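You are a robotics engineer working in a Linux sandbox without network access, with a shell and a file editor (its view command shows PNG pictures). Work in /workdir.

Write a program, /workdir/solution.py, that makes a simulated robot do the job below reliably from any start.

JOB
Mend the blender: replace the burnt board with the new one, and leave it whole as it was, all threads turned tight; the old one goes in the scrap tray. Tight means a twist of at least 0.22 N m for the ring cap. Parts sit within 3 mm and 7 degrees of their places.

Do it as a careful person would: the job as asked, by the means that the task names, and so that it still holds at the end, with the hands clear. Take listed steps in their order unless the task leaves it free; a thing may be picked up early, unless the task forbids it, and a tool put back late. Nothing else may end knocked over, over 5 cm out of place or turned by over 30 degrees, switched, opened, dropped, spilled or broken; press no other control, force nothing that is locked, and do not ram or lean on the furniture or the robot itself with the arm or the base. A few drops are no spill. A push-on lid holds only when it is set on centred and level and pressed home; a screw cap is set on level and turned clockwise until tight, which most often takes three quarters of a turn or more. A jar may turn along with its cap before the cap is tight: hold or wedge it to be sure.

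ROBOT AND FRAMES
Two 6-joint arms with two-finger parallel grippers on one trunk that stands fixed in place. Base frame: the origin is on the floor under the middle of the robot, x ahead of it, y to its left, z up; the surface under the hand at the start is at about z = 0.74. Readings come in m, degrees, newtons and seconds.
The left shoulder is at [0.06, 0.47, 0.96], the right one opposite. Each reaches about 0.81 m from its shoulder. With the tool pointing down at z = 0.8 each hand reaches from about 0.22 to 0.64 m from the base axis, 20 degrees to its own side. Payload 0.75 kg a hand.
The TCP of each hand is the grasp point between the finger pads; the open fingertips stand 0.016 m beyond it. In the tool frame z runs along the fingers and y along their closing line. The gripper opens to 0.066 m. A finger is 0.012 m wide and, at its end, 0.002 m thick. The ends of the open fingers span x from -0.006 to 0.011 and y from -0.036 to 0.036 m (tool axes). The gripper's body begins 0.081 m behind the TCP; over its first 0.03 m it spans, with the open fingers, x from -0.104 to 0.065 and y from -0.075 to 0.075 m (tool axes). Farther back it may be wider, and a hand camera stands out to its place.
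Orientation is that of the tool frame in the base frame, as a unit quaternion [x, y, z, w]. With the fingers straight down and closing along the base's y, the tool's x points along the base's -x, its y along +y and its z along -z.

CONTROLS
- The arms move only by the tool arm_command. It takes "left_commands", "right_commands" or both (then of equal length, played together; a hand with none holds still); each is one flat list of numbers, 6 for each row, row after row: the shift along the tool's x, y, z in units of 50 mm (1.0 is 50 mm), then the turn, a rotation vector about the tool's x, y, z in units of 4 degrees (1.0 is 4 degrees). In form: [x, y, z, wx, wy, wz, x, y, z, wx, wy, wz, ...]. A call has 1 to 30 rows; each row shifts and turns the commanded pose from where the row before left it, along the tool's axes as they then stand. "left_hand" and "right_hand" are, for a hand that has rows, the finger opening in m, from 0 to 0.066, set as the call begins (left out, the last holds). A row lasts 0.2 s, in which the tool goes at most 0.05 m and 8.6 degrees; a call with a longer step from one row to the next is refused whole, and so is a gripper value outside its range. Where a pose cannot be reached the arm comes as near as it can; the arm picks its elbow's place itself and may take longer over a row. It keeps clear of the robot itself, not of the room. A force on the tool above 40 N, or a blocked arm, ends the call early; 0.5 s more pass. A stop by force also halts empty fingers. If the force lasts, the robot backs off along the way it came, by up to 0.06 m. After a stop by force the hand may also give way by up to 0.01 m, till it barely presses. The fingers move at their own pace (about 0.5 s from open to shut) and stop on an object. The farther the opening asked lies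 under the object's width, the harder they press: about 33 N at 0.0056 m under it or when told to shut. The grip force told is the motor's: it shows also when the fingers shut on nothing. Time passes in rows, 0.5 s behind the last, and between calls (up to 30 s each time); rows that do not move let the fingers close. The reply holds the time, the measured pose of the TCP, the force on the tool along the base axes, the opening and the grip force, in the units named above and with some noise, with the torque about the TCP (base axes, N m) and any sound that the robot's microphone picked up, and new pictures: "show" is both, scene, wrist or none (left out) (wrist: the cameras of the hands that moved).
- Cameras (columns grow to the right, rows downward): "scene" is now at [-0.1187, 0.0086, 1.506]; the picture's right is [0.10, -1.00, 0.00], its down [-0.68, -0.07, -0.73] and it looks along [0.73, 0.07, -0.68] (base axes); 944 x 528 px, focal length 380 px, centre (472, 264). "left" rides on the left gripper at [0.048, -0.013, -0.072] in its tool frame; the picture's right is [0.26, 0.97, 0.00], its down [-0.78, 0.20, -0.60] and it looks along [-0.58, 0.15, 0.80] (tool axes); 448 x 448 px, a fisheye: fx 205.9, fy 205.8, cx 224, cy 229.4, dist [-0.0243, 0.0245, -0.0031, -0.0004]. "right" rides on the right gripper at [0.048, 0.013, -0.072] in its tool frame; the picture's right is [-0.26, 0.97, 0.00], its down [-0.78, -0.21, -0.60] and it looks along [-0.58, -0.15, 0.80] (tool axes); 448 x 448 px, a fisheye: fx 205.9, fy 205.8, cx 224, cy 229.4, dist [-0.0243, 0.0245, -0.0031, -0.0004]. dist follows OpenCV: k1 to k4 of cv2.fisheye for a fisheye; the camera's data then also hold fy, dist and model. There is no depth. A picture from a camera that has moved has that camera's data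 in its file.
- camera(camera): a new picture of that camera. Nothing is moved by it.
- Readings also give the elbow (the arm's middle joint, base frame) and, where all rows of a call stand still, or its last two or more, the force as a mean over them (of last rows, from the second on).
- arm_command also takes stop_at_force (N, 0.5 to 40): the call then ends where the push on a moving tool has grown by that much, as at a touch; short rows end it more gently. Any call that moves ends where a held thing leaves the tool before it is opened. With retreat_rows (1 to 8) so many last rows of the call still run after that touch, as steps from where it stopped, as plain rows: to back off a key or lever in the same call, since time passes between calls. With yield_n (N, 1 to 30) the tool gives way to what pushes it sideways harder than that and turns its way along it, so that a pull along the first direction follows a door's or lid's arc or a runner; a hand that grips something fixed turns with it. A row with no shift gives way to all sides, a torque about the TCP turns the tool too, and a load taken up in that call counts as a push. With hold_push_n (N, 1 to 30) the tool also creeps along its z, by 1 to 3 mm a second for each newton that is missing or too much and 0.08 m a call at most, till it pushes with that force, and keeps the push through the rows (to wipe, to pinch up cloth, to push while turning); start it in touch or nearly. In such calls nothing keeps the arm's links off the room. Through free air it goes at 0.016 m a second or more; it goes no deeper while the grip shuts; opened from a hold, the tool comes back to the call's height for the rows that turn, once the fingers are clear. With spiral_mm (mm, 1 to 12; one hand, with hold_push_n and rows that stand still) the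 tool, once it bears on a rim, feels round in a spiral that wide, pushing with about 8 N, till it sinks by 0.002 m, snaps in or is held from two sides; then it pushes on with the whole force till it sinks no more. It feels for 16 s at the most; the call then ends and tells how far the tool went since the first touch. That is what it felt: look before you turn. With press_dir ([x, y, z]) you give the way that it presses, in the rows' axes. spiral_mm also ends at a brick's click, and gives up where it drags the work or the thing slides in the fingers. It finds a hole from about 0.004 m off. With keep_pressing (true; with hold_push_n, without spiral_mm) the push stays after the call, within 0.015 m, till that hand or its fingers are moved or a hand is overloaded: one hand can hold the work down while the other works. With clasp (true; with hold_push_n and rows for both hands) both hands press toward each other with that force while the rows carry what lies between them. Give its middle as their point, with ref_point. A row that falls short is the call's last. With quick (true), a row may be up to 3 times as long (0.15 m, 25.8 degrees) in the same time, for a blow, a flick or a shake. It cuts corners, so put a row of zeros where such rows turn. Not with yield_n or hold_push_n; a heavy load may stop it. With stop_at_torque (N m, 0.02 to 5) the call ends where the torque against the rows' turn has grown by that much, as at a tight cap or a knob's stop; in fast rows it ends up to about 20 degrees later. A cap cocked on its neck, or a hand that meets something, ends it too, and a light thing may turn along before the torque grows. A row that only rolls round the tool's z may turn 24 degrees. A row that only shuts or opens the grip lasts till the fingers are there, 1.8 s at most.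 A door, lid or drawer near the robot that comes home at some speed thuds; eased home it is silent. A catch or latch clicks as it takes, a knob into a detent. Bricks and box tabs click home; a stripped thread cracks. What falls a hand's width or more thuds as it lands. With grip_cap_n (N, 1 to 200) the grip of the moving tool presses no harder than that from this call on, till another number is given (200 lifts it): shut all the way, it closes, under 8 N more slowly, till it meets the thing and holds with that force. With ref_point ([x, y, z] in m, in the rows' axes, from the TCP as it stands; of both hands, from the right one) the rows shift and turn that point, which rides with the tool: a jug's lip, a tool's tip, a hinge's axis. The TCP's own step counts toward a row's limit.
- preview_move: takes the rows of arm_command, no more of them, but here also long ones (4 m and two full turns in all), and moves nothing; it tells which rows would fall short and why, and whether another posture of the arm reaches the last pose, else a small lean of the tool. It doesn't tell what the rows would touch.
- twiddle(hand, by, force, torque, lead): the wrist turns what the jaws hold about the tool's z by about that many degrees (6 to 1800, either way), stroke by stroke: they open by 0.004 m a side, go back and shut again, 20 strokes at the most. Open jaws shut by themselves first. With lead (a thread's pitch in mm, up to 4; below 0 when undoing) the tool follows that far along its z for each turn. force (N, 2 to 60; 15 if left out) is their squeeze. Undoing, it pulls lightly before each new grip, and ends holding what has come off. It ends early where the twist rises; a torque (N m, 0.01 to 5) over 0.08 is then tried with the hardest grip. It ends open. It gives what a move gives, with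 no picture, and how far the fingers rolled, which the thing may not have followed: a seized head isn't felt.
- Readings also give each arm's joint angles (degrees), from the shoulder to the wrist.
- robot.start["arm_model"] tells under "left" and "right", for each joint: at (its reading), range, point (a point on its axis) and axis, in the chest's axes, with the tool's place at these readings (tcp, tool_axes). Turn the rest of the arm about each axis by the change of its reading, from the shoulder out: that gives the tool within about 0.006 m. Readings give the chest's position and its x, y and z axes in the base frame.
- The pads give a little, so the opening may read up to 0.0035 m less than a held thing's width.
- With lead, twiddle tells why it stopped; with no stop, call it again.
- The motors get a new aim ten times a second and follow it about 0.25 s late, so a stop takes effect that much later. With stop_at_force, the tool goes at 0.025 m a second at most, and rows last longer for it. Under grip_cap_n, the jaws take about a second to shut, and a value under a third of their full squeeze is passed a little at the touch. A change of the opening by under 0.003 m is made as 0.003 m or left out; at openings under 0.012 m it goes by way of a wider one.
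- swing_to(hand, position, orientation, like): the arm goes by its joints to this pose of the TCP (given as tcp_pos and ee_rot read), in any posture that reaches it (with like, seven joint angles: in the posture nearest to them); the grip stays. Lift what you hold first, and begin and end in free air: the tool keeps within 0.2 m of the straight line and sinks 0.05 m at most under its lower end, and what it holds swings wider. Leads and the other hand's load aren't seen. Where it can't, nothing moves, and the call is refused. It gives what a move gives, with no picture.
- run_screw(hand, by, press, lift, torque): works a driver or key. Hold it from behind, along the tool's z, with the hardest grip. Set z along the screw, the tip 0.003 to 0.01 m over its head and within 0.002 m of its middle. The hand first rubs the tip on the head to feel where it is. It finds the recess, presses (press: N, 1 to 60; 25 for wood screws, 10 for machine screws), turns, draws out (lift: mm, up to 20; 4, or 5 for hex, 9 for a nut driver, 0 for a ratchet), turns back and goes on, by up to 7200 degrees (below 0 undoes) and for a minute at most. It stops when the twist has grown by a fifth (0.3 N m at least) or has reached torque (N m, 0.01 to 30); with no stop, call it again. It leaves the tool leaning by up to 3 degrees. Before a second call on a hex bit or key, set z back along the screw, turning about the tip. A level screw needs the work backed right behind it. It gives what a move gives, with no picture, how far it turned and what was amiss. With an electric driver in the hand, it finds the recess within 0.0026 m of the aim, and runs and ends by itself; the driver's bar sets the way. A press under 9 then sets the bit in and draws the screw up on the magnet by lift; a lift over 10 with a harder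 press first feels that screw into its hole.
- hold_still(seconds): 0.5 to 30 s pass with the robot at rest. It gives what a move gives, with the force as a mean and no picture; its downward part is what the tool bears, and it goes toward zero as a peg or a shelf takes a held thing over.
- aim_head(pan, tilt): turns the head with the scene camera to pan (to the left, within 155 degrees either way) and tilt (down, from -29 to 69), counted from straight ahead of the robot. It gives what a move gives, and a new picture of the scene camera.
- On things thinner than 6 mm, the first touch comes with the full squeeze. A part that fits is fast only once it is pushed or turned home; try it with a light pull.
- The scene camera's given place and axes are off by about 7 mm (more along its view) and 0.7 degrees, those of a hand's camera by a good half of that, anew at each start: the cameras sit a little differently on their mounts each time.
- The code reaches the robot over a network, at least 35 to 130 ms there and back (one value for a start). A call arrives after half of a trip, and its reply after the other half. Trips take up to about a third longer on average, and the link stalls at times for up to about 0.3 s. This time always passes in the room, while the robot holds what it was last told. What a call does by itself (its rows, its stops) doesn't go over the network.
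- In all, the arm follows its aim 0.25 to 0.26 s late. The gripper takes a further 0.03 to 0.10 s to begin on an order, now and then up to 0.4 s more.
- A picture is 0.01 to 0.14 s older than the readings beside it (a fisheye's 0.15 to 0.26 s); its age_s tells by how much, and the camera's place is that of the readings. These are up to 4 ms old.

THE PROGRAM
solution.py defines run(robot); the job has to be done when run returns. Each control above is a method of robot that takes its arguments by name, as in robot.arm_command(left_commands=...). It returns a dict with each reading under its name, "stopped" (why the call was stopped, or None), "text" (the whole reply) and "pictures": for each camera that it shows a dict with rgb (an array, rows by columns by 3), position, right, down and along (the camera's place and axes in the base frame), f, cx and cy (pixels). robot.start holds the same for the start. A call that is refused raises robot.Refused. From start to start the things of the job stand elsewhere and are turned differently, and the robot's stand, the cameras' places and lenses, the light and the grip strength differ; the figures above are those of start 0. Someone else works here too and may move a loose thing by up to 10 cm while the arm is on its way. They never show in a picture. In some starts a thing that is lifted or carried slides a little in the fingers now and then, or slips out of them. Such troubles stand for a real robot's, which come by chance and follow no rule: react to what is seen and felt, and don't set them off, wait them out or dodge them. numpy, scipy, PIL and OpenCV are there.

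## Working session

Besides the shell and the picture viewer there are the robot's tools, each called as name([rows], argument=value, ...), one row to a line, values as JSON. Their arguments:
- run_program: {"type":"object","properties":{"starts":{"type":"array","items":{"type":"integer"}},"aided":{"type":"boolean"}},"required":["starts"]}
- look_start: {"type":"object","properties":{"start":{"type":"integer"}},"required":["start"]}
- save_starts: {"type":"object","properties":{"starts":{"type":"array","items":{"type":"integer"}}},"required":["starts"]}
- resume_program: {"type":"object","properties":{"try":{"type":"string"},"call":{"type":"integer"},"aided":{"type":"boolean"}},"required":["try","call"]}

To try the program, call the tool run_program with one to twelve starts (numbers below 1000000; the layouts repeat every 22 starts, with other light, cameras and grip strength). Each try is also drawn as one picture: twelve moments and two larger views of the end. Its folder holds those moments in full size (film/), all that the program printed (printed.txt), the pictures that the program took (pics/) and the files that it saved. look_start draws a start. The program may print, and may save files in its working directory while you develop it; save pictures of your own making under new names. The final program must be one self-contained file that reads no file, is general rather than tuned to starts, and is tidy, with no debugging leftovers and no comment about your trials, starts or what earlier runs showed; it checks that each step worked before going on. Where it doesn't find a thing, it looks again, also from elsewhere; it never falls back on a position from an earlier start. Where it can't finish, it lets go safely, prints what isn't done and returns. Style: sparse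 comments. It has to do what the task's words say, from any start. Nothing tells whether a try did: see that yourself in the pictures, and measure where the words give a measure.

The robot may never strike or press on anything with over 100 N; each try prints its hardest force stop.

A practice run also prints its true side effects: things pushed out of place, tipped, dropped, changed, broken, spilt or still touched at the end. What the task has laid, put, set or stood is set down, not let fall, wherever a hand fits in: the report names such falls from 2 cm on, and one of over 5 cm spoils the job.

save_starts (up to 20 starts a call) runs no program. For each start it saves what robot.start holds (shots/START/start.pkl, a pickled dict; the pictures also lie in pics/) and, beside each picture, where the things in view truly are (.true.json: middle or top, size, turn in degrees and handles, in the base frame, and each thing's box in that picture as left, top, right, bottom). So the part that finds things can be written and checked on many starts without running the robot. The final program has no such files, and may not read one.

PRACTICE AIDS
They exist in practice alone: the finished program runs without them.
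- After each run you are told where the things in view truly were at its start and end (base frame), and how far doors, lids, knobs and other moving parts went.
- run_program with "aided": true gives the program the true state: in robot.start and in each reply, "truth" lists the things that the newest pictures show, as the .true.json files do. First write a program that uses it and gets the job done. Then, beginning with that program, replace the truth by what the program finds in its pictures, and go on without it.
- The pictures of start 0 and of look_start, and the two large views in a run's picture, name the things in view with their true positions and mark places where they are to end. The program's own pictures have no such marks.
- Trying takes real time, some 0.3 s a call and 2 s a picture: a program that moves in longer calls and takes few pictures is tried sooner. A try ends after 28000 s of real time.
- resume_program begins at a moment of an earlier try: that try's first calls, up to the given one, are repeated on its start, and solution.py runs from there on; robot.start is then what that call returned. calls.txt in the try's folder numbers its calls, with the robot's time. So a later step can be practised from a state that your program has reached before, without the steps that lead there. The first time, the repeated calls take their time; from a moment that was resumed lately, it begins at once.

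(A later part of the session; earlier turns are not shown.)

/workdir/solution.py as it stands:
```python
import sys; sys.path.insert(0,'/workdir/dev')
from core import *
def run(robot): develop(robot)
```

```bash
cd /workdir; cat dev/build.py; python dev/build.py; sed -n 1,440p solution.py
```

```text
import glob,re
s='\n\n'.join(open(f).read().strip('\n')+'\n' for f in sorted(glob.glob('/workdir/src/*.py')))
s=re.sub(r'^ *log\(.*\n','',s,flags=re.M)
s=re.sub(r'\n{4,}','\n\n\n',s)
open('/workdir/solution.py','w').write(s);compile(s,'solution.py','exec');print(s.count('\n'),'lines; longest',max(map(len,s.splitlines())))
1770 lines; longest 120
"""Mends the blender: opens it, swaps the burnt board for the new one and closes it again.

Poses are pairs (position, axes) in the base frame, in metres; angles are degrees unless they are joint angles.
"""
from contextlib import suppress
from functools import partial
from itertools import combinations, dropwhile, product, takewhile

import cv2
import numpy as np
from scipy.optimize import least_squares, lsq_linear
from scipy.spatial import ConvexHull, KDTree
from scipy.spatial.transform import Rotation

EX, EY, EZ = np.eye(3)
FLAT = np.array([1.0, 1.0, 0.0])
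DOWN = np.diag([-1.0, 1.0, -1.0])
TABLE = 0.74


class Trouble(Exception):
    """A step could not be done."""


def turn(vector):
    return Rotation.from_rotvec(vector).as_matrix()


def about(axis, degrees):
    return turn(np.asarray(axis) * np.radians(degrees))


def rotvec(R):
    return Rotation.from_matrix(R).as_rotvec()


def norm(v):
    return np.linalg.norm(v, axis=-1)


def unit(v):
    return v / (norm(v)[..., None] + 1e-12)


def bearing(v):
    return np.degrees(np.arctan2(v[1], v[0]))


def heading(degrees):
    return about(EZ, degrees)[:, 0]


def wrap(degrees, period=360):
    return (degrees + period / 2) % period - period / 2


def level(R):
    return about(EZ, bearing(R[:, 0]))


def attitude(axis):
    """How far an axis is tipped from straight up, to the nearest right angle."""
    return 90 * round(np.arccos(axis[2].clip(-1, 1)) / (np.pi / 2))


def at_height(p, z):
    return np.array([p[0], p[1], z])


def leaning(azimuth, lean, roll=0):
    """Tool axes with the fingers leaning from straight down toward the azimuth."""
    return about(EZ, azimuth) @ about(EY, -lean) @ DOWN @ about(EZ, roll)


def between(start, end, step, angle):
    """Poses on the straight way from one pose to another."""
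    spin = rotvec(end[1] @ start[1].T)
    n = int(np.ceil(max(norm(end[0] - start[0]) / step, np.degrees(norm(spin)) / angle, 1)))
    return [(start[0] + (end[0] - start[0]) * t, turn(spin * t) @ start[1]) for t in np.arange(1, n + 1) / n]


def spaced(a, b, step):
    return np.linspace(a, b, int(np.abs(b - a).max() / step) + 2)


def lattice(*axes):
    return np.array(list(product(*axes)), float)


def balls(points, radius):
    return np.c_[points, np.full(len(points), radius)]


def outside(planes, points):
    """How far the points lie outside a convex solid, at the least."""
    return (points @ planes[:, :3].T + planes[:, 3]).max(1)


# Arm kinematics: joint places in the upright zero posture, from the shoulder.
SHOULDER = {"left": np.array([0.06, 0.47, 0.96]), "right": np.array([0.06, -0.47, 0.96])}
HANDED = {"left": -1.0, "right": 1.0}
ELBOW, FOREARM, HAND = np.array([0.0596, 0, 0.3]), 0.3, 0.1997
LINKS = np.array([[0, 0, 0], ELBOW, [0, 0, 0], [0, 0, FOREARM], [0, 0, 0], [0, 0, HAND]])
LIMITS = np.radians([[-172, -101, 14, -172, -102, -172], [172, 69, 175, 172, 123, 172]])
EASY = np.radians([0, 0, 90, 0, 60, 0])

# Hand geometry in tool axes; a finger has its pad at y = 0.
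FINGER = np.vstack([lattice((-0.002, 0.009), (0, 0.002), [0.0165]), lattice((-0.016, 0.018), (0, 0.02), [-0.025]),
                    lattice((-0.028, 0.023), (0, 0.044), (-0.045, -0.081))])
SOLIDS = [
    np.vstack([lattice((-0.032, 0.032), (-0.075, 0.075), (-0.081, -0.125)), lattice([0.045], [0], (-0.081, -0.125))]),
    lattice((-0.108, -0.03), (-0.028, 0.028), (-0.081, -0.15)),
    lattice((0.03, 0.066), (-0.03, 0.03), (-0.062, -0.1)),
    lattice((-0.04, 0.04), (-0.04, 0.04), (-0.125, -0.23)),
]
FINGER_PLANES, *SOLID_PLANES = [ConvexHull(corners).equations for corners in [FINGER] + SOLIDS]
PAD, OPEN = np.array([0.0036, 0, 0.0115]), 0.066


def fingers(width):
    return [(FINGER + EY * width / 2) * [1, side, 1] for side in (1, -1)]


def headroom(p, R):
    """How much lower the gripper's body may come over the table."""
    return p[2] + (np.vstack(SOLIDS) @ R[2]).min() - TABLE - 0.008


def chain(side, q):
    """Tool position, tool axes, joint places and joint axes at the joint angles q."""
    p, R, places, axes = SHOULDER[side], np.eye(3), [], []
    for i, (angle, link) in enumerate(zip(q, LINKS)):
        c, s = np.cos(angle), np.sin(angle)
        places.append(p)
        if i in (0, 3, 5):
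            s *= HANDED[side]
            axes.append(R[:, 2] * HANDED[side])
            R = R @ [[c, -s, 0], [s, c, 0], [0, 0, 1]]
        else:
            axes.append(R[:, 1])
            R = R @ [[c, 0, s], [0, 1, 0], [-s, 0, c]]
        p = p + R @ link
    return p, R, np.array(places), np.array(axes)


def lag(side, q):
    """Reading minus command while a joint moves in its positive and in its negative sense; it grows with the levers."""
    p, _, places, _ = chain(side, q)
    upper, fore, tool = np.diff(np.vstack([places[[0, 2, 4]], p]), axis=0) @ unit((places[4] - places[0]) * FLAT)
    positive = [-0.11, 1.35 * upper + 0.4 * tool, -0.04, -0.05, 0.9 * tool - 0.16, -0.1]
    negative = [0.14, 0.55 + 5.35 * upper + 3.5 * fore + tool, 0.65 + 0.4 * tool, 0.05, 0.3 + 0.65 * tool, 0.1]
    return np.radians([positive, negative])


def inverse(side, p, R):
    """The two sets of joint angles for a tool pose; none if it is out of reach."""
    wrist = p - HAND * R[:, 2] - SHOULDER[side]
    upper, skew = norm(ELBOW), np.arctan2(ELBOW[0], ELBOW[2])
    cosine = (wrist @ wrist - upper**2 - FOREARM**2) / (2 * upper * FOREARM)
    if abs(cosine) > 1:
        return np.zeros((0, 6))
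    bend, pan = np.arccos(cosine), np.arctan2(wrist[1], wrist[0])
    rise = np.arctan2(norm(wrist[:2]), wrist[2]) - skew
    rise -= np.arctan2(FOREARM * np.sin(bend), upper + FOREARM * np.cos(bend))
    M = (turn(EZ * pan) @ turn(EY * (rise + bend + skew))).T @ R
    a, b, c = np.arctan2(M[1, 2], M[0, 2]), np.arccos(np.clip(M[2, 2], -1, 1)), np.arctan2(M[2, 1], -M[2, 0])
    s = HANDED[side]
    return np.array([[s * pan, rise, bend + skew, s * a, b, s * c],
                     [s * pan, rise, bend + skew, s * a + np.pi, -b, s * c + np.pi]])


class Arm:
    """One arm, moved in calibrated coordinates with its joint friction made up for."""

    def __init__(self, robot, readings, side):
        self.robot, self.readings, self.side = robot, readings, side
        self.offset, self.shift = np.zeros(6), np.zeros(3)
        self.command, self.clearing, self.heard = self.joints(), None, ""
        p, R = self.pose()
        lens = readings["pictures"][side]
        self.eye = (lens["position"] - p) @ R, R.T @ np.array([lens["right"], lens["down"], lens["along"]]).T

    def read(self, name):
        return self.readings[f"{self.side}_{name}"]

    def joints(self):
        q = np.radians(np.delete(self.read("joint angles"), 2))
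        p, _, places, axes = chain(self.side, q)
        J = np.cross(axes, p - places)
        return q + J @ np.linalg.solve(J.T @ J + 0.03 * np.eye(3), self.read("tcp_pos") - p)

    def pose(self, q=None):
        p, R, _, _ = chain(self.side, (self.joints() if q is None else q) + self.offset)
        return p + self.shift, R

    def outward(self, p):
        return bearing(p - self.shift - SHOULDER[self.side])

    def solve(self, p, R, near=EASY):
        options = wrap(inverse(self.side, p - self.shift, R) - self.offset, 2 * np.pi)
        options = options[((options > LIMITS[0]) & (options < LIMITS[1])).all(1)]
        return options[abs(options - near).sum(1).argmin()] if len(options) else None

    def reaches(self, *poses):
        """Whether the poses are in reach with room to spare at every joint, the wrist well bent and always one way."""
        q = [self.solve(*pose) for pose in poses]
        if any(angles is None for angles in q):
            return False
        spare, wrist = np.minimum(q - LIMITS[0], LIMITS[1] - q), np.array(q)[:, 4]
        return (spare > np.radians([5, 3, 12, 8, 5, 8])).all() and (wrist * np.sign(wrist[0]) > 0.22).all()

    def ease(self, *poses):
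        """The least bend of the elbow in these poses, counted up to an ample one."""
        return min(50, *[np.degrees(self.solve(*pose)[2]) for pose in poses])

    def clearance(self, q, obstacles, width, load=None):
        """Least distance of hand, load and forearm from the obstacles (points with radii), or the headroom if less."""
        p, R, places, _ = chain(self.side, q + self.offset)
        local = (obstacles[:, :3] - p - self.shift) @ R
        gaps = [outside(FINGER_PLANES, np.c_[local[:, 0], abs(local[:, 1]) - width / 2, local[:, 2]])]
        gaps += [outside(planes, local) for planes in SOLID_PLANES + ([] if load is None else [load.equations])]
        along, seen = unit(places[4] - places[2]), obstacles[:, :3] - self.shift - places[2]
        gaps.append(norm(seen - np.clip(seen @ along, 0, FOREARM)[:, None] * along) - 0.04)
        return np.min(gaps - obstacles[:, 3], initial=headroom(p + self.shift, R))

    def bulk(self):
        """Points with radii that cover the hand and forearm."""
        p, R, places, _ = chain(self.side, self.joints() + self.offset)
        corners = [(a + b) / 2 for solid in SOLIDS + fingers(self.read("grip_width")) for a, b in product(solid, solid)]
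        shell, forearm = np.unique(np.round(corners, 2), axis=0) @ R.T + p, np.linspace(*places[[4, 2]], 7)
        return np.vstack([balls(shell + self.shift, 0.008), balls(forearm + self.shift, 0.045)])

    def rows(self, a, b):
        """The rows from one joint command to another, each with the command at its end."""
        (p, R), (p1, R1) = chain(self.side, a)[:2], chain(self.side, b)[:2]
        row = np.r_[R.T @ (p1 - p) / 0.05, np.degrees(rotvec(R.T @ R1)) / 4]
        if norm(row[:3]) < 0.8 and norm(row[3:]) < 2.1 and abs(b - a).max() < 0.15:
            return [(row, b)]
        return self.rows(a, (a + b) / 2) + self.rows((a + b) / 2, b)

    def send(self, commands, still=2, **options):
        """Plays joint commands as rows of tool motion."""
        stops = [self.command, *commands]
        stops += stops[-1:] * still
        rows = [row for a, b in zip(stops, stops[1:]) for row in self.rows(a, b)]
        for i in range(0, len(rows), 30):
            part, ends = zip(*rows[i:i + 30])
            reply = self.robot.arm_command(**{f"{self.side}_commands": np.ravel(part).tolist()}, **options)
            self.readings.update(reply)
            self.heard += "".join(line for line in reply["text"].splitlines() if line.startswith("heard"))
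            self.command = self.joints() if reply["stopped"] else ends[-1]
            if reply["stopped"]:
                raise Trouble(f"{self.side} arm: {reply['stopped']}")

    def plan(self, poses):
        path = [self.joints()]
        for p, R in poses:
            q = self.solve(p, R, path[-1])
            if q is None or abs(q - path[-1]).max() > 1.5:
                raise Trouble(f"the {self.side} arm cannot reach {p.round(3)}")
            path.append(q)
        return path[1:]

    def track(self, path):
        """Follows joint angles, leading each joint by its friction."""
        at, command, commands, sense = self.joints(), self.command, [], np.zeros(6)
        for q in path:
            moving, lags = np.sign(q - at) * (abs(q - at) > 6e-4), lag(self.side, q)
            lead = np.where(moving > 0, *lags)
            if (moving * (moving - sense)).any():
                commands.append(np.where(moving != 0, at - 0.85 * lead - 0.15 * lags.mean(0), command))
            at, sense = np.where(moving != 0, q, at), np.where(moving != 0, moving, sense)
            command = np.where(moving != 0, q - lead, command)
            commands.append(command)
        self.send(commands)

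    def line(self, p, R, step=0.02):
        """Goes straight to a pose; returns by how much the tool stays off it."""
        self.track(self.plan(between(self.pose(), (p, R), step, 5)))
        return self.pose()[0] - p

    def error(self, p, R, point=PAD):
        at, axes = self.pose()
        return at + axes @ point - p - R @ point

    def bears(self):
        """Whether more pushes the tool up than the joints' friction could feign, which is more at short reach."""
        return self.read("wrist_force")[2] > max(8, 3.8 / norm((self.pose()[0] - SHOULDER[self.side]) * FLAT))

    def twist(self):
        return -self.pose()[1][:, 2] @ self.read("wrist_torque")

    def eased(self, p, R, point):
        """Shoulder and elbow overshoot when they reverse; a pose close to the given one that spares them this."""
        q = self.joints()
        goal, (_, _, places, axes) = self.solve(p, R, q), chain(self.side, q + self.offset)
        J = np.hstack([np.cross(axes, p - self.shift + R @ point - places) / 0.0006, axes / 0.02]).T
        for spared in ([1, 2], [1]) if goal is not None and abs(goal - q).max() < 0.1 else ():
            sense = np.isin(range(6), spared) * (self.command - self.slack(q))
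            step = lsq_linear(J, J @ (goal - q), (np.where(sense > 0, 0, -1), np.where(sense < 0, 0, 1)), "bvls")
            if step.cost < 0.5:
                return self.pose(q + step.x)
        return p, R

    def steer(self, p, R, point, gain=0.3):
        """Goes to a pose and returns the error at a point of the tool; the next move makes up for the miss."""
        aim = self.eased(p, R, point)
        self.line(*aim)
        error, q = self.error(p, R, point), self.joints()
        if not self.bears():
            self.command = self.command + gain * (q - self.solve(*aim, q)) * (2 if norm(error) > 0.006 else 1)
        return error

    def settle(self, p, R, within=0.001, point=PAD):
        for _ in range(4):
            error = norm(self.steer(p, R, point) * [1, 1, 0.6])
            if error < within:
                break
        if error > 0.006:
            raise Trouble(f"the {self.side} hand does not get to {p.round(3)}")

    def lower(self, p, R, to=0.0, point=PAD, step=0.003, guided=0.0):
        """Steps down to a height above a pose, or until the tool bears on something; returns its height."""
        aim = height = self.error(p, R, point)[2]
        for _ in range(int((height - to) / step) + 4):
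            aim = max(min(aim, height) - step, to)
            before, height = height, aim + self.steer(p + EZ * aim, R, point, 0.3 * (aim > guided))[2]
            if height < to + 0.001 or height - aim > 0.007 or (self.bears() and before - height < 0.6 * step):
                break
        return height

    def slack(self, q):
        """The command under which no joint creeps."""
        return q - lag(self.side, q).mean(0)

    def relax(self, **options):
        self.send([self.slack(self.joints())], **options)

    def swing(self, q):
        """Goes to the joint angles by the robot's own planning, after which the command is known exactly."""
        p, R = chain(self.side, q)[:2]
        like = np.insert(np.degrees(q), 2, 0).tolist()
        self.readings.update(self.robot.swing_to(
            hand=self.side, position=p.tolist(), orientation=Rotation.from_matrix(R).as_quat().tolist(), like=like))
        self.command = q

    def resync(self):
        """The robot's commanded pose drifts as rows turn and shift it; this sets it anew where the arm is."""
        with suppress(self.robot.Refused):
            self.swing(self.slack(self.joints()))

    def ascent(self, q, back):
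        """Postures that take the hand up, straight or also backward, and in the end over the shoulder."""
        while True:
            yield q
            p, R = self.pose(q)
            p = p - back * FLAT * R[:, 2]
            wrist = p - self.shift - HAND * R[:, 2] - SHOULDER[self.side]
            spare = np.sqrt(max(0.603**2 - (wrist[2] + 0.03)**2, 0)) - norm(wrist[:2])
            higher = self.solve(p + EZ * 0.03 + unit(wrist * FLAT) * min(spare, 0), R, q)
            if higher is None or abs(higher - q).max() > 0.6 or p[2] > 1.05:
                break
            q = higher
        yield from np.linspace(q, np.r_[q[0], np.radians([-20, 95]), q[3:]], 9)[1:]

    def route(self, goal, obstacles, load):
        """Joint angles that lead to the goal clear of the obstacles, as low as may be."""
        start, width = self.joints(), self.read("grip_width")
        tips = np.vstack(fingers(width) + ([] if load is None else [load.points]))

        def room(q):
            p, R = self.pose(q)
            return min(self.clearance(q, obstacles, width, load), p[2] + (tips @ R[2]).min() - TABLE)

        def clear(q):
            return room(q) >= min(0.025, *[gap - 0.003 + 0.15 * norm(self.pose(q)[0] - p) for gap, p in ends])

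        def crossing(a, b):
            """The wrist passes its stretched posture by the pitch joint alone."""
            near = min(a, b, key=lambda q: abs(q[4]))
            return [a] + [np.r_[near[:4], 0.2 * np.sign(q[4]), near[5]] for q in (a, b) if a[4] * b[4] < 0] + [b]

        ends = [(room(q), self.pose(q)[0]) for q in (start, goal)]
        for back in (0, 0.03):
            up, down = [list(takewhile(lambda q: room(q) > min(gap - 0.004, 0.008), self.ascent(q, back)))
                        for q, (gap, _) in zip((start, goal), ends)]
            for i, j in sorted(product(range(len(up)), range(len(down))), key=lambda pair: sum(pair) + 0.1 * max(pair)):
                stops = crossing(up[i], down[j])
                steps = np.vstack([spaced(a, b, 0.04) for a, b in zip(stops, stops[1:])])
                if all(clear(q) for k in range(8) for q in steps[k::8]):
                    return up[1:i] + stops + down[:j][::-1]
        raise Trouble(f"the {self.side} arm finds no way to {ends[1][1].round(3)}")

    def travel(self, p, R, obstacles, load=None):
        goal = self.solve(p, R)
        if goal is None:
            raise Trouble(f"the {self.side} arm cannot reach {p.round(3)}")
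        self.clearing = None
        self.send([self.slack(q) for q in self.route(goal, obstacles, load)])
        if abs(self.joints() - goal).max() > 0.2:
            self.swing(self.slack(goal))
        self.resync()
        self.clearing = p, R

    def rise(self, z):
        """Goes straight up to a height, or as far as the arm reaches."""
        p, R = self.pose()
        self.track(self.plan(takewhile(self.reaches, between((p, R), (at_height(p, max(z, p[2])), R), 0.007, 5))))

    def withdraw(self):
        """Goes up, and then back to the last pose in free air."""
        if self.clearing:
            self.rise(self.clearing[0][2])
            self.line(*self.clearing, 0.01)

    def grip(self, width):
        self.send([], still=3, **{f"{self.side}_hand": float(width)})
        return self.read("grip_width")

    def loosen(self):
        self.relax()
        self.grip(min(self.read("grip_width") + 0.016, OPEN))

    def look(self):
        self.relax(show="wrist")
        return Shot(self.readings["pictures"][self.side], self)


class Shot:
    """A picture; one from a hand camera follows that arm's calibration."""

    def __init__(self, picture, arm=None):
        self.lens, self.arm = picture, arm
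        self.image = picture["rgb"].astype(np.float32)
        self.mask = np.ones(self.image.shape[:2], np.uint8)
        if arm:
            self.q, self.width = arm.joints(), arm.read("grip_width")
            self.cover_hand()

    def cover_hand(self):
```

```bash
cd /workdir; sed -n 440,900p solution.py
```

```text
    def cover_hand(self):
        v, u = np.indices(self.mask.shape)
        self.mask = np.uint8((np.hypot(u - self.lens["cx"], v - self.lens["cy"]) < 220) & (v < 400))
        for corners in fingers(self.width):
            corners = np.maximum(corners, [-1, -1, -0.06])
            points = np.vstack([np.linspace(a, b, 6) for a, b in combinations(corners, 2)])
            uv = self.pixels((points - self.arm.eye[0]) @ self.arm.eye[1])
            cv2.fillConvexPoly(self.mask, cv2.convexHull(np.int32(uv.round())), 0)
        self.mask = cv2.erode(self.mask, np.ones((5, 5)))

    def camera(self):
        if not self.arm:
            return np.array(self.lens["position"]), np.array([self.lens[k] for k in ("right", "down", "along")]).T
        p, R = self.arm.pose(self.q)
        return p + R @ self.arm.eye[0], R @ self.arm.eye[1]

    def bend(self, angle):
        return angle * np.polyval(np.r_[self.lens["dist"][::-1], 1], angle**2) if self.arm else np.tan(angle)

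    def pixels(self, local):
        off = np.hypot(local[..., 0], local[..., 1]) + 1e-12
        scale = self.lens["f"] * self.bend(np.minimum(np.arctan2(off, local[..., 2]), 1.5)) / off
        return local[..., :2] * scale[..., None] + [self.lens["cx"], self.lens["cy"]]

    def rays(self, uv):
        flat, angles = (uv - [self.lens["cx"], self.lens["cy"]]) / self.lens["f"], np.linspace(0, 1.4, 500)
        angle = np.interp(norm(flat), self.bend(angles), angles)
        return np.c_[unit(flat) * np.sin(angle)[:, None], np.cos(angle)]

    def project(self, points):
        c, C = self.camera()
        return self.pixels((points - c) @ C)

    def sample(self, uv, image=None):
        return cv2.remap(self.image if image is None else image, np.float32(uv), None, cv2.INTER_LINEAR)

    def shows(self, uv):
        return self.sample(uv.reshape(len(uv), -1, 2), self.mask).reshape(uv.shape[:-1]) > 0


# Colour weights. An outline's rows hold a point, its tangent and the colour that rises toward the tangent's left.
LIGHT, PALE = np.array([0.33, 0.34, 0.33]), np.array([0.5, -1, 0.5])
BLUE, RED, GOLD = np.array([-0.5, -0.5, 1]), np.array([1, -0.5, -0.5]), np.array([1, -0.4, -0.6])
GREEN, YELLOW = np.array([-0.3, 0.8, -0.6]), np.array([0.3, 0.7, -0.6])
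MIRRORED = np.array([1, 1, -1, -1, -1, 1, 1, 1, 1])


def edge(a, b, colour, count):
    a, b = np.array(a, float), np.array(b, float)
    points = a + (b - a) * ((np.arange(count) + 0.5) / count)[:, None]
    return np.hstack([points, np.tile(np.r_[unit(b - a), colour], (count, 1))])


def oblong(x, y, z, colour, spacing, centre=(0, 0), corner=0.002):
    u, v, sides = x / 2, y / 2, []
    for sign, ends in product((1, -1), (([u, corner - v], [u, v - corner]), ([u - corner, v], [corner - u, v]))):
        a, b = [np.r_[np.multiply(end, sign) + centre, z] for end in ends]
        sides.append(edge(a, b, colour, max(1, round(norm(b - a) / spacing))))
    return np.vstack(sides)


def circle(radius, z, colour, count):
    a = np.linspace(0, 2 * np.pi, count, endpoint=False)
    cos, sin, one = np.cos(a), np.sin(a), np.ones(count)
    return np.c_[radius * cos, radius * sin, z * one, -sin, cos, 0 * one, np.outer(one, colour)]


def silhouette(corners, colour, eye):
    """The edges that bound a convex solid as seen from a point."""
    rays = Rotation.align_vectors([-EZ], [corners.mean(0) - eye])[0].apply(corners - eye)
    corners = corners[ConvexHull(rays[:, :2] / -rays[:, 2:]).vertices]
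    return np.vstack([edge(a, b, colour, int(norm(b - a) / 0.003)) for a, b in zip(corners, np.roll(corners, -1, 0))])


def placed(outline, p, R):
    return np.hstack([outline[:, :3] @ R.T + p, outline[:, 3:6] @ R.T, outline[:, 6:]])


def trace(project, outline):
    """Where an outline lies in a picture, and the normals there."""
    uv = project(outline[:, :3])
    tangent = unit(project(outline[:, :3] + 1e-4 * outline[:, 3:6]) - uv)
    return uv, tangent[:, ::-1] * [1, -1]


def nearest_edges(shot, uv, normal, colour, reach):
    """The picture's edges of the right colour sense near the given points, and their strengths."""
    steps = np.arange(-reach - 1.5, reach + 1.6, 0.5)
    line = uv[:, None] + steps[:, None] * normal[:, None]
    profile = sum(shot.sample(line + k * normal[:, None, ::-1] * [1, -1]) for k in (-1, 0, 1)) / 3
    profile = np.einsum("ijk,ik->ij", profile, colour)
    slope, steps = profile[:, 3:] - profile[:, :-3], steps[:-3] + 0.75
    before, middle, after = slope[:, :-2], slope[:, 1:-1], slope[:, 2:]
    worth = ((middle > before) & (middle >= after)) * middle.clip(0)**0.5 * np.exp(-(steps[1:-1] / reach)**2)
    best = np.arange(len(uv)), worth.argmax(1)
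    a, b, c = before[best], middle[best], after[best]
    offset = steps[1:-1][best[1]] + 0.25 * (a - c) / np.minimum(a - 2 * b + c, -1e-6)
    return uv + offset.clip(-reach - 1, reach + 1)[:, None] * normal, b * (worth.max(1) > 0)


def search(outline, shots, centre, span, yaws=(0,), step=0.002, count=1):
    """The best places for an upright outline within the span around a point: (score, position, axes)."""
    n, pad = np.int32(np.broadcast_to(span, 2) / step), int(norm(outline[:, :2]).max() / step) + 2
    grid = np.stack(np.meshgrid(*[np.arange(-k - pad, k + pad + 1) * step for k in n], [0], indexing="ij"), -1)[:, :, 0]
    kinds, kind = np.unique(outline[:, [2, 6, 7, 8]].round(4), axis=0, return_inverse=True)
    fields = []
    for height, *colour in kinds:
        total, views = 0, 0.5
        for shot in shots:
            uv = shot.project(grid + centre + EZ * height)
            flat = cv2.GaussianBlur(shot.sample(uv, cv2.blur(shot.image @ np.float32(colour), (2, 2))), (0, 0), 1)
            slope, shown = np.dstack(np.gradient(flat)), shot.shows(uv)[..., None]
            total, views = total + shown * slope / (norm(slope)[..., None] + 3), views + shown
        fields.append(np.float32(total / views))
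    scores = np.zeros((len(yaws), *(2 * n + 1)), np.float32)
    for score, yaw in zip(scores, yaws):
        for row, k in zip(placed(outline, 0, about(EZ, yaw)), kind.ravel()):
            i, j = np.int32((row[:2] / step).round()) + pad
            part = fields[k][i:i + score.shape[0], j:j + score.shape[1]]
            score += part[..., 1] * np.float32(row[3]) - part[..., 0] * np.float32(row[4])
    best, found = scores.max(0) / len(outline), []
    for _ in range(count):
        i, j = np.unravel_index(best.argmax(), best.shape)
        found.append((best[i, j], grid[i + pad, j + pad] + centre, about(EZ, yaws[scores[:, i, j].argmax()])))
        best[max(i - pad, 0):i + pad, max(j - pad, 0):j + pad] = -1
    return found


def refine(outline, shots, p, R, spread, reaches=(8, 5, 3, 2, 2)):
    """Fits an outline's pose, loose by the spread (m and degrees, its own axes); also tells how much of it was seen."""
    spread, x = np.r_[spread[:3], np.radians(spread[3:]), 0.3] + 1e-6, np.zeros(7)
    eyes = [(shot.camera()[0] - p) @ R for shot in shots]
    faces = [outline(eye) if callable(outline) else outline if eye[2] > 0 else outline * MIRRORED for eye in eyes]

    def pose(x):
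        return p + R @ x[:3], R @ turn(x[3:6])

    def misfit(x):
        at, axes = pose(x)
        gaps = [((shot.project(points @ axes.T + at) - uv) * normal).sum(1) for shot, points, uv, normal in seen]
        return np.concatenate(gaps) + x[6]

    for reach in reaches:
        seen, shown = [], 0
        for shot, face in zip(shots, faces):
            uv, normal = trace(shot.project, placed(face, *pose(x)))
            found, strength = nearest_edges(shot, uv, normal, face[:, 6:], reach)
            good = shot.shows(uv) & (strength > 4)
            seen.append((shot, face[good, :3], found[good], normal[good]))
            shown += shot.shows(uv).sum()
        for _ in range(3):
            gaps = misfit(x)
            J = np.array([misfit(x + d) - gaps for d in np.diag(spread * 1e-3)]) * 1e3
            weight = 1 / (1 + (gaps / (0.3 * reach))**2)
            x = x - spread * np.linalg.solve((J * weight) @ J.T + np.eye(7), (J * weight) @ gaps + x / spread)
    return (abs(misfit(x)) < 1).sum() / max(shown, 0.6 * len(faces[0])), *pose(x)


def best_fit(outline, shots, guesses, spread, **options):
    return max((refine(outline, shots, p, R, spread, **options) for p, R in guesses), key=lambda fit: fit[0])


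# Outlines of the things. Boards have x toward the contacts and z out of the bare back; the others count from their top.
CONTACTS = np.vstack([oblong(0.008, 0.003, 0.0008, GOLD, 0.003, (0.0212, y), 0.001)
                      for y in 0.0044 * np.arange(-2.5, 3)])
BLOCK_EDGES = oblong(0.044, 0.07, 0, LIGHT + PALE, 0.005, corner=0.004)
BLOCK = np.vstack([BLOCK_EDGES, oblong(0.002, 0.0306, 0, -LIGHT, 0.002, corner=0.0007)])
TRAY = oblong(0.128, 0.169, 0, RED, 0.008, corner=0.005)
PLATE = oblong(0.067, 0.107, -0.0195, PALE + LIGHT / 2, 0.006)
NEST = np.vstack([oblong(0.067, 0.075, 0, BLUE, 0.006, corner=0.004), PLATE])
KNOB = np.vstack([circle(0.01545, 0, -LIGHT, 32), circle(0.018, 0, PALE + LIGHT / 2, 24)])
RING = np.vstack([circle(0.0257, 0, PALE + LIGHT / 3, 48), circle(0.0046, 0, -LIGHT, 8)])
SHELL = np.vstack([circle(0.02505, 0, PALE + LIGHT / 7, 36), circle(0.0221, 0, -LIGHT - 2 * PALE, 36)])
BODY_RIM = circle(0.0284, -0.007, PALE + LIGHT / 2, 40)
FITTINGS = [([-0.006, 0, 0.0056], (0.0065, 0.0348, 0.0113), -LIGHT),
            ([0.0105, 0, 0.0056], (0.008, 0.0175, 0.0113), GOLD)]
BODY = np.vstack([BODY_RIM] + [oblong(x, y, z / 2, colour, 0.003, centre[:2], 0.001)
                               for centre, (x, y, z), colour in FITTINGS])
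SEAM = circle(0.0285, 0.1005, -LIGHT, 60)[20:41]
# Heights of the tops of the things where they belong.
BLOCK_TOP, TRAY_TOP, NEST_TOP = 0.757, 0.775, 0.7655
BODY_TOP, SHELL_TOP, RING_TOP, KNOB_TOP = 0.873, 0.941, 0.953, 0.967
CROWN = np.vstack([placed(KNOB, EZ * (KNOB_TOP - NEST_TOP), np.eye(3)),
                   placed(RING[:48:2], EZ * (RING_TOP - NEST_TOP), np.eye(3))])
UPRIGHT, OVERTURNED = np.array([-EZ, EY, EX]).T, np.diag([1.0, -1.0, -1.0])


def whole_blender(eye):
    nest = lattice((-0.0335, 0.0335), (-0.0375, 0.0375), (-0.0195, 0))
    shell = np.vstack([circle(0.025, SHELL_TOP - NEST_TOP, LIGHT, 16), circle(0.0283, 0.1005, LIGHT, 16)])[:, :3]
    return np.vstack([silhouette(nest, BLUE, eye)[::2], silhouette(shell, -LIGHT, eye)[::2], PLATE, CROWN])


def open_body(eye):
    corners = lattice(*[(-0.5, 0.5)] * 3)
    fittings = [silhouette(centre + corners * size, colour, eye) for centre, size, colour in FITTINGS]
    return np.vstack([BODY_RIM, *fittings])


def box(x, y, z):
    return lattice(*[spaced(a, b, 0.009) for a, b in ((-x / 2, x / 2), (-y / 2, y / 2), z)])


def drum(radius, z):
    return np.vstack([circle(radius, h, LIGHT, 14)[:, :3] for h in spaced(*z, 0.012)])


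def hand(p, R, grasp):
    """The tool pose for a thing's pose and a grasp: the pads' middle and the tool's axes, in the thing's axes."""
    return p + R @ (grasp[0] - grasp[1] @ PAD), R @ grasp[1]


class Thing:
    """A thing's outlines from near and far, its bulk, its height when it lies on the table, and where it is."""

    def __init__(self, name, outline, solid, rest, period=0, rough=None):
        self.name, self.outline, self.solid, self.rest, self.period = name, outline, solid, rest, period
        self.rough = outline if rough is None else rough
        self.yaws = np.arange(-period / 2, period / 2, 6) if period else [0]
        self.looks = [(self.rough, rest, self.yaws)]
        self.p, self.R, self.seated, self.seen_by = None, np.eye(3), False, None
        self.arm, self.grasp, self.width = None, None, 0

    def gripped(self):
        return self.arm.read("grip_width") > self.width - 0.004

    def opening(self, grasp):
        return min(self.span(grasp)[1] + 0.018, OPEN)

    def points(self):
        return balls(self.solid @ self.R.T + self.p, 0.003)

    def fit(self, shots, guesses, spread, least=0.45, **options):
        """Takes the pose that fits the pictures best; tells whether it fits well enough."""
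        spread = np.multiply(spread, [1, 1, 1, 1, 1, self.period > 0])
        support, p, R = best_fit(self.outline, shots, guesses, spread, **options)
        if support > least:
            self.p, self.R = p, R
        return support > least

    def measure(self, shots):
        _, p, R = search(self.rough, shots, self.p, 0.02, self.yaws, 0.001)[0]
        return self.fit(shots, [(p, self.R), (p, R if self.period else self.R)], [0.003, 0.003, 0.004, 0.5, 0.5, 5])

    def measure_held(self, shot):
        guesses = [(self.p + self.R @ [x, 0, z], self.R) for x, z in ((0, 0), (0.004, 0), (-0.004, 0), (0, -0.004))]
        return self.fit([shot], guesses, [0.003, 0.001, 0.002, 0.3, 0.7, 0], 0.36, reaches=(5, 3, 2, 2))

    def follow(self):
        """Takes the pose from the hand that holds it."""
        p, R = self.arm.pose()
        self.R = R @ self.grasp[1].T
        self.p = p + R @ PAD - self.R @ self.grasp[0]

    def attach(self, arm):
        p, R = arm.pose()
        self.arm, self.grasp = arm, ((p + R @ PAD - self.p) @ self.R, self.R.T @ R)

    def centre(self):
        """The fingers have pushed it to their middle."""
        closing = self.grasp[1][:, 1]
        self.grasp = self.grasp[0] - closing * (closing @ self.grasp[0]), self.grasp[1]

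    def in_tool(self, points):
        return (points - self.grasp[0]) @ self.grasp[1] + PAD


class Part(Thing):
    """A round part of the blender. A fall may leave it on its side or upside down."""

    def __init__(self, name, face, colour, top, foot, height, depth, chrome=False):
        super().__init__(name, face, drum((top + foot) / 2, (-height, 0)), TABLE + height)
        self.diameter, self.height, self.depth = top + foot, height, depth
        rims = np.vstack([circle(top, 0, colour, 24), circle(foot, -height, colour, 24)])[:, :3]
        # Chrome mirrors the table except where it faces up.
        rims = rims[rims[:, 0] < -0.68 * top] if chrome else rims
        self.outlines = face, partial(silhouette, rims, colour), circle(foot, height, colour, 32)
        side = oblong(height, np.ptp(rims[:, 1]), 0, colour, 0.004), TABLE + foot - rims[:, 0].mean(), range(0, 180, 6)
        self.looks += [side, (circle(foot, 0, colour, 32), self.rest, [0])]

    def resting(self, spot, R):
        """Its pose on the table with its middle over a spot."""
        return at_height(spot + R[:, 2] * self.height / 2, TABLE - (self.solid @ R[2]).min()), R

    def middle(self):
        return self.p - self.R[:, 2] * self.height / 2

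    def measure(self, shots):
        """Tries it upright, on its side and upside down, beginning with the way it was left."""
        self.outline = self.outlines[0]
        if self.p[2] > BODY_TOP:
            return super().measure(shots)
        attitudes, last = zip((0, 90, 180), self.outlines, self.looks), attitude(self.R[:, 2])
        for tipped, self.outline, (rough, z, yaws) in sorted(attitudes, key=lambda way: way[0] != last):
            _, spot, R = search(rough, shots, at_height(self.middle(), z), 0.02, yaws, 0.001)[0]
            ways, tilts, least = [level(self.R) @ about(EY, tipped)], (0.5, 0.5), 0.6
            if tipped == 90:
                ways, tilts, least = [R @ about(EZ, yaw) @ about(EY, 90) for yaw in (0, 180)], (5, 1.5), 0.5
                ways = [way for way in ways if way[:, 2] @ self.R[:, 2] > -0.5]
            if self.fit(shots, [self.resting(spot, way) for way in ways], [0.003, 0.003, 0.004, *tilts, 0], least):
                if tipped:
                    self.p = self.resting(self.middle(), self.R)[0]
                return True
        return False

    def span(self, grasp):
        return self.diameter, self.diameter

    def grasps(self, R, leans=(0, 15, -15, 28, -28, 40, -40), rolls=(0, 180)):
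        """Grasps across it as it lies; one that leans by over 45 degrees serves to turn it a quarter toward upright."""
        tipped = attitude(R[:, 2])
        for lean, azimuth, roll in product(leans, [bearing(-R[2])] if tipped == 90 else range(0, 360, 30), rolls):
            depth = np.interp(tipped - lean, (45, 125), (self.depth, self.height - self.depth))
            yield -EZ * depth, leaning(azimuth, tipped - lean, roll)

    def lying(self, spot, yaw, grasp):
        """Its pose on the table, that way up in which the fingers point down most steeply."""
        toward = grasp[1][:, 2]
        return self.resting(spot, about(EZ, yaw) @ about(EY, attitude(-toward)) @ about(EZ, -bearing(toward)))


class Board(Thing):
    """A circuit board, which may lie on either face and turn in the fingers."""

    def __init__(self, name, colour, gold):
        edges, solid = oblong(0.052, 0.03, 0.0008, colour, 0.004), box(0.052, 0.03, (-0.009, 0.001))
        rough = np.vstack([edges, oblong(0.008, 0.025, 0.0008, gold, 0.0016, (0.0212, 0), 0.001)])
        super().__init__(name, np.vstack([edges, CONTACTS]), solid, TABLE + 0.005, 360, rough)

    def measure(self, shots):
        places = [search(self.rough, shots, at_height(self.p, TABLE + z), 0.02, self.yaws, 0.001)[0]
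                  for z in (0.001, 0.007, 0.014)]
        guesses = [(p, R @ about(EZ, yaw) @ about(EY, pitch))
                   for (_, p, R), yaw, pitch in product(places, (0, 180), (0, 11, -11))]
        if not self.fit(shots, guesses, [0.003, 0.003, 0.004, 8, 8, 5]):
            return False
        face = lattice(np.linspace(-0.022, 0.012, 18), np.linspace(-0.011, 0.011, 12), [0]) @ self.R.T + self.p
        shades = np.log([shot.sample(shot.project(face.reshape(18, 12, 3))) @ LIGHT + 5 for shot in shots])
        if abs(np.diff(shades)).mean() > 0.07:
            # The parts are up, so it lies flat unless it leans on something.
            flat, self.R = (at_height(self.p, TABLE + 0.0008), level(self.R) @ OVERTURNED), self.R @ OVERTURNED
            self.fit(shots, [flat], [0.003, 0.003, 0.002, 0.2, 0.2, 5])
        return True

    def measure_held(self, shot):
        turned = [about(self.grasp[1][:, 1], angle) for angle in (0, 5, -5, 11, -11)]
        guesses = [(self.p + self.R @ (self.grasp[0] - T @ self.grasp[0] + EX * slid), self.R @ T)
                  for T, slid in product(turned, (0, 0.004, -0.004))]
        free = np.where(abs(self.grasp[1][:, 1]) > 0.7, 0.0008, 0.012)
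        return self.fit([shot], guesses, [*free, 15, 20, 4], reaches=(5, 3, 2, 2, 1.5, 1.5))

    def span(self, grasp):
        """The least and the most width between the fingers; taken askew, it may or may not turn square to them."""
        along, across = abs(grasp[1][:2, 1])
        width = 0.052 if along > across else 0.03
        return width, (width + 0.016 * min(along, across)) / max(along, across)

    def grasps(self, R, leans=(0, 15, 25, 35, 43), rolls=(0, 180), sides=(0, 180),
               skews=(0, 90, 18, -18, 36, -36, 75, -75)):
        """Grasps as it lies, by its edges, by its ends and askew; if it lies flat the fingertips touch the table."""
        for skew, lean, side, roll in product(skews, leans, sides, rolls):
            axes = leaning(side + skew, lean, roll)
            sink = -((FINGER - PAD) @ axes[2]).min()
            for along in {0: [-0.011 if R[2, 2] > 0 else -0.016], 18: [-0.014, 0.014]}.get(abs(skew), [0]):
                if R[2, 2] > 0:
                    yield np.array([along, 0, sink - (0.004 if abs(skew) > 45 else 0.0055)]), axes
                else:
                    yield np.array([along, 0, 0.0015 - sink]), OVERTURNED @ axes

    def lying(self, spot, yaw, grasp):
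        """Its pose on the table, with the hand above it and the held end raised as far as the hand needs."""
        z, R = (0.0072, about(EY, 4)) if grasp[1][2, 2] < 0 else (0.0008, OVERTURNED)
        for tilt in np.radians(range(0, 50, 5)):
            pose = at_height(spot, TABLE + z + 0.026 * np.sin(tilt)), about(EZ, yaw) @ turn(EY * tilt) @ R
            if headroom(*hand(*pose, grasp)) > 0:
                break
        return pose


def finger_outline(width):
    """The edges of the fingertips that a hand camera sees, in tool axes."""
    a, b, dark = np.array([0.0086, width / 2, 0.0163]), np.array([-0.0013, width / 2, 0.0163]), [0.5, -1, 0]
    inner, outer, c = np.array([-0.345, 0.093, -1]), np.array([0.203, 0.436, -1]), a + EY * 0.0016
    one = np.vstack([edge(a - EX * 0.0012, b + EX * 0.0012, dark, 6),
                     edge(b + inner * 0.002, b + inner * 0.03, dark, 9),
                     edge(c + outer * 0.022, c + outer * 0.002, dark, 9)])
    return np.vstack([one, one * [1, -1, 1, -1, 1, -1, 1, 1, 1]])


def find_fingers(arm, shots):
    """Shifts the hand camera to where the fingers appear as they do in the pictures."""
    shifts = lattice(*[np.arange(-0.014, 0.0141, step) for step in (0.001, 0.001, 0.002)])
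    score = np.zeros(len(shifts))
    for shot in shots[:8]:
        outline = finger_outline(shot.width)
        _, normal = trace(lambda P: shot.pixels((P - arm.eye[0]) @ arm.eye[1]), outline)
        uv = shot.pixels((outline[:, :3] - arm.eye[0] - shifts[:, None]) @ arm.eye[1])
        dark = cv2.GaussianBlur(shot.image @ np.float32(outline[0, 6:]), (0, 0), 1.2)
        score += np.tanh((shot.sample(uv + 2 * normal, dark) - shot.sample(uv - 2 * normal, dark)) / 20).mean(1)
    arm.eye = arm.eye[0] + shifts[score.argmax()], arm.eye[1]
    for shot in shots:
        shot.cover_hand()


def matched_rays(shots):
    """Features seen in two pictures: the pictures' numbers and the rays in camera axes."""
    sift, found, pairs, rays = cv2.SIFT_create(contrastThreshold=0.012, nOctaveLayers=4), [], [], []
    for shot in shots:
        keys, marks = sift.detectAndCompute(cv2.cvtColor(shot.lens["rgb"], cv2.COLOR_RGB2GRAY), shot.mask)
        found.append((np.array([key.pt for key in keys]) - 0.25, np.sqrt(marks / marks.sum(1, keepdims=True))))
    for i, j in combinations(range(len(shots)), 2):
        alike = found[i][1] @ found[j][1].T
        other, (second, best) = alike.argmax(1), np.partition(alike, -2, axis=1)[:, -2:].T
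        good = (alike.argmax(0)[other] == np.arange(len(other))) & (1 - best < 0.6 * (1 - second))
        good &= norm(found[i][0] - found[j][0][other]) > 6
        if good.sum() >= 6:
            pairs += [(i, j)] * good.sum()
            rays.append(np.stack([shots[i].rays(found[i][0][good]), shots[j].rays(found[j][0][other[good]])], 1))
    if len(pairs) < 200:
        raise Trouble("the hand camera sees too little to calibrate the arm")
    return np.array(pairs), np.vstack(rays)


def calibrate(arm, shots):
    """Fits joint offsets and camera mount so that the pictures agree; returns points seen in them."""
    find_fingers(arm, shots)
    pairs, rays = matched_rays(shots)
    outlines = [finger_outline(shot.width) for shot in shots]
    eye, spread = arm.eye, np.r_[0.012, 0.012, 0.07, 0.07, 0.07, [0.003] * 3, [0.008] * 3, 0.3, 0.01]

    def crossings():
        """By how many pixels matched rays miss each other, where they meet, and whether that is well defined."""
        c, C = map(np.array, zip(*[shot.camera() for shot in shots]))
        c, w = c[pairs], np.einsum("nkij,nkj->nki", C[pairs], rays)
        across, normal = np.cross((c[:, 1] - c[:, 0])[:, None], w), np.cross(w[:, 0], w[:, 1])
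        depth = (across[:, ::-1] * normal[:, None]).sum(2) / norm(normal)[:, None]**2
        gaps = (across[:, 0] * w[:, 1]).sum(1) / norm(norm(across)) * shots[0].lens["f"]
        sure = (norm(normal) > 0.25) & (depth.min(1) > 0.05) & (depth.max(1) < 0.6)
        return gaps, (c + w * depth[..., None]).mean(1), sure

    def in_hand(points):
        return shots[0].pixels((points - arm.eye[0]) @ arm.eye[1])

    def misfit(x):
        arm.offset[1:], arm.eye, arm.shift[2] = x[:5], (eye[0] + x[5:8], turn(x[8:11]) @ eye[1]), x[12]
        gaps, cloud, _ = crossings()
        return np.r_[gaps, (cloud[on_table, 2] - TABLE) / 0.003, ((in_hand(points) - seen) * normals).sum(1) + x[11],
                     0.5 * x / spread]

    x, on_table = np.r_[arm.offset[1:], np.zeros(7), arm.shift[2]], []
    for scale, band in ((6, 0), (2, 0.025), (1, 0.008), (0.6, 0.005), (0.5, 0)):
        rows = []
        for shot, outline in zip(shots, outlines):
            uv, normal = trace(in_hand, outline)
            uv, strength = nearest_edges(shot, uv, normal, outline[:, 6:], min(scale + 1.5, 4))
            rows.append(np.hstack([outline[:, :3], uv, normal])[strength > 8])
        points, seen, normals = np.hsplit(np.vstack(rows), [3, 5])
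        x = least_squares(misfit, x, loss="cauchy", f_scale=scale, x_scale=spread, max_nfev=25).x
        agree = abs(misfit(x)[:len(pairs)]) < 3 * scale
        pairs, rays = pairs[agree], rays[agree]
        _, cloud, sure = crossings()
```

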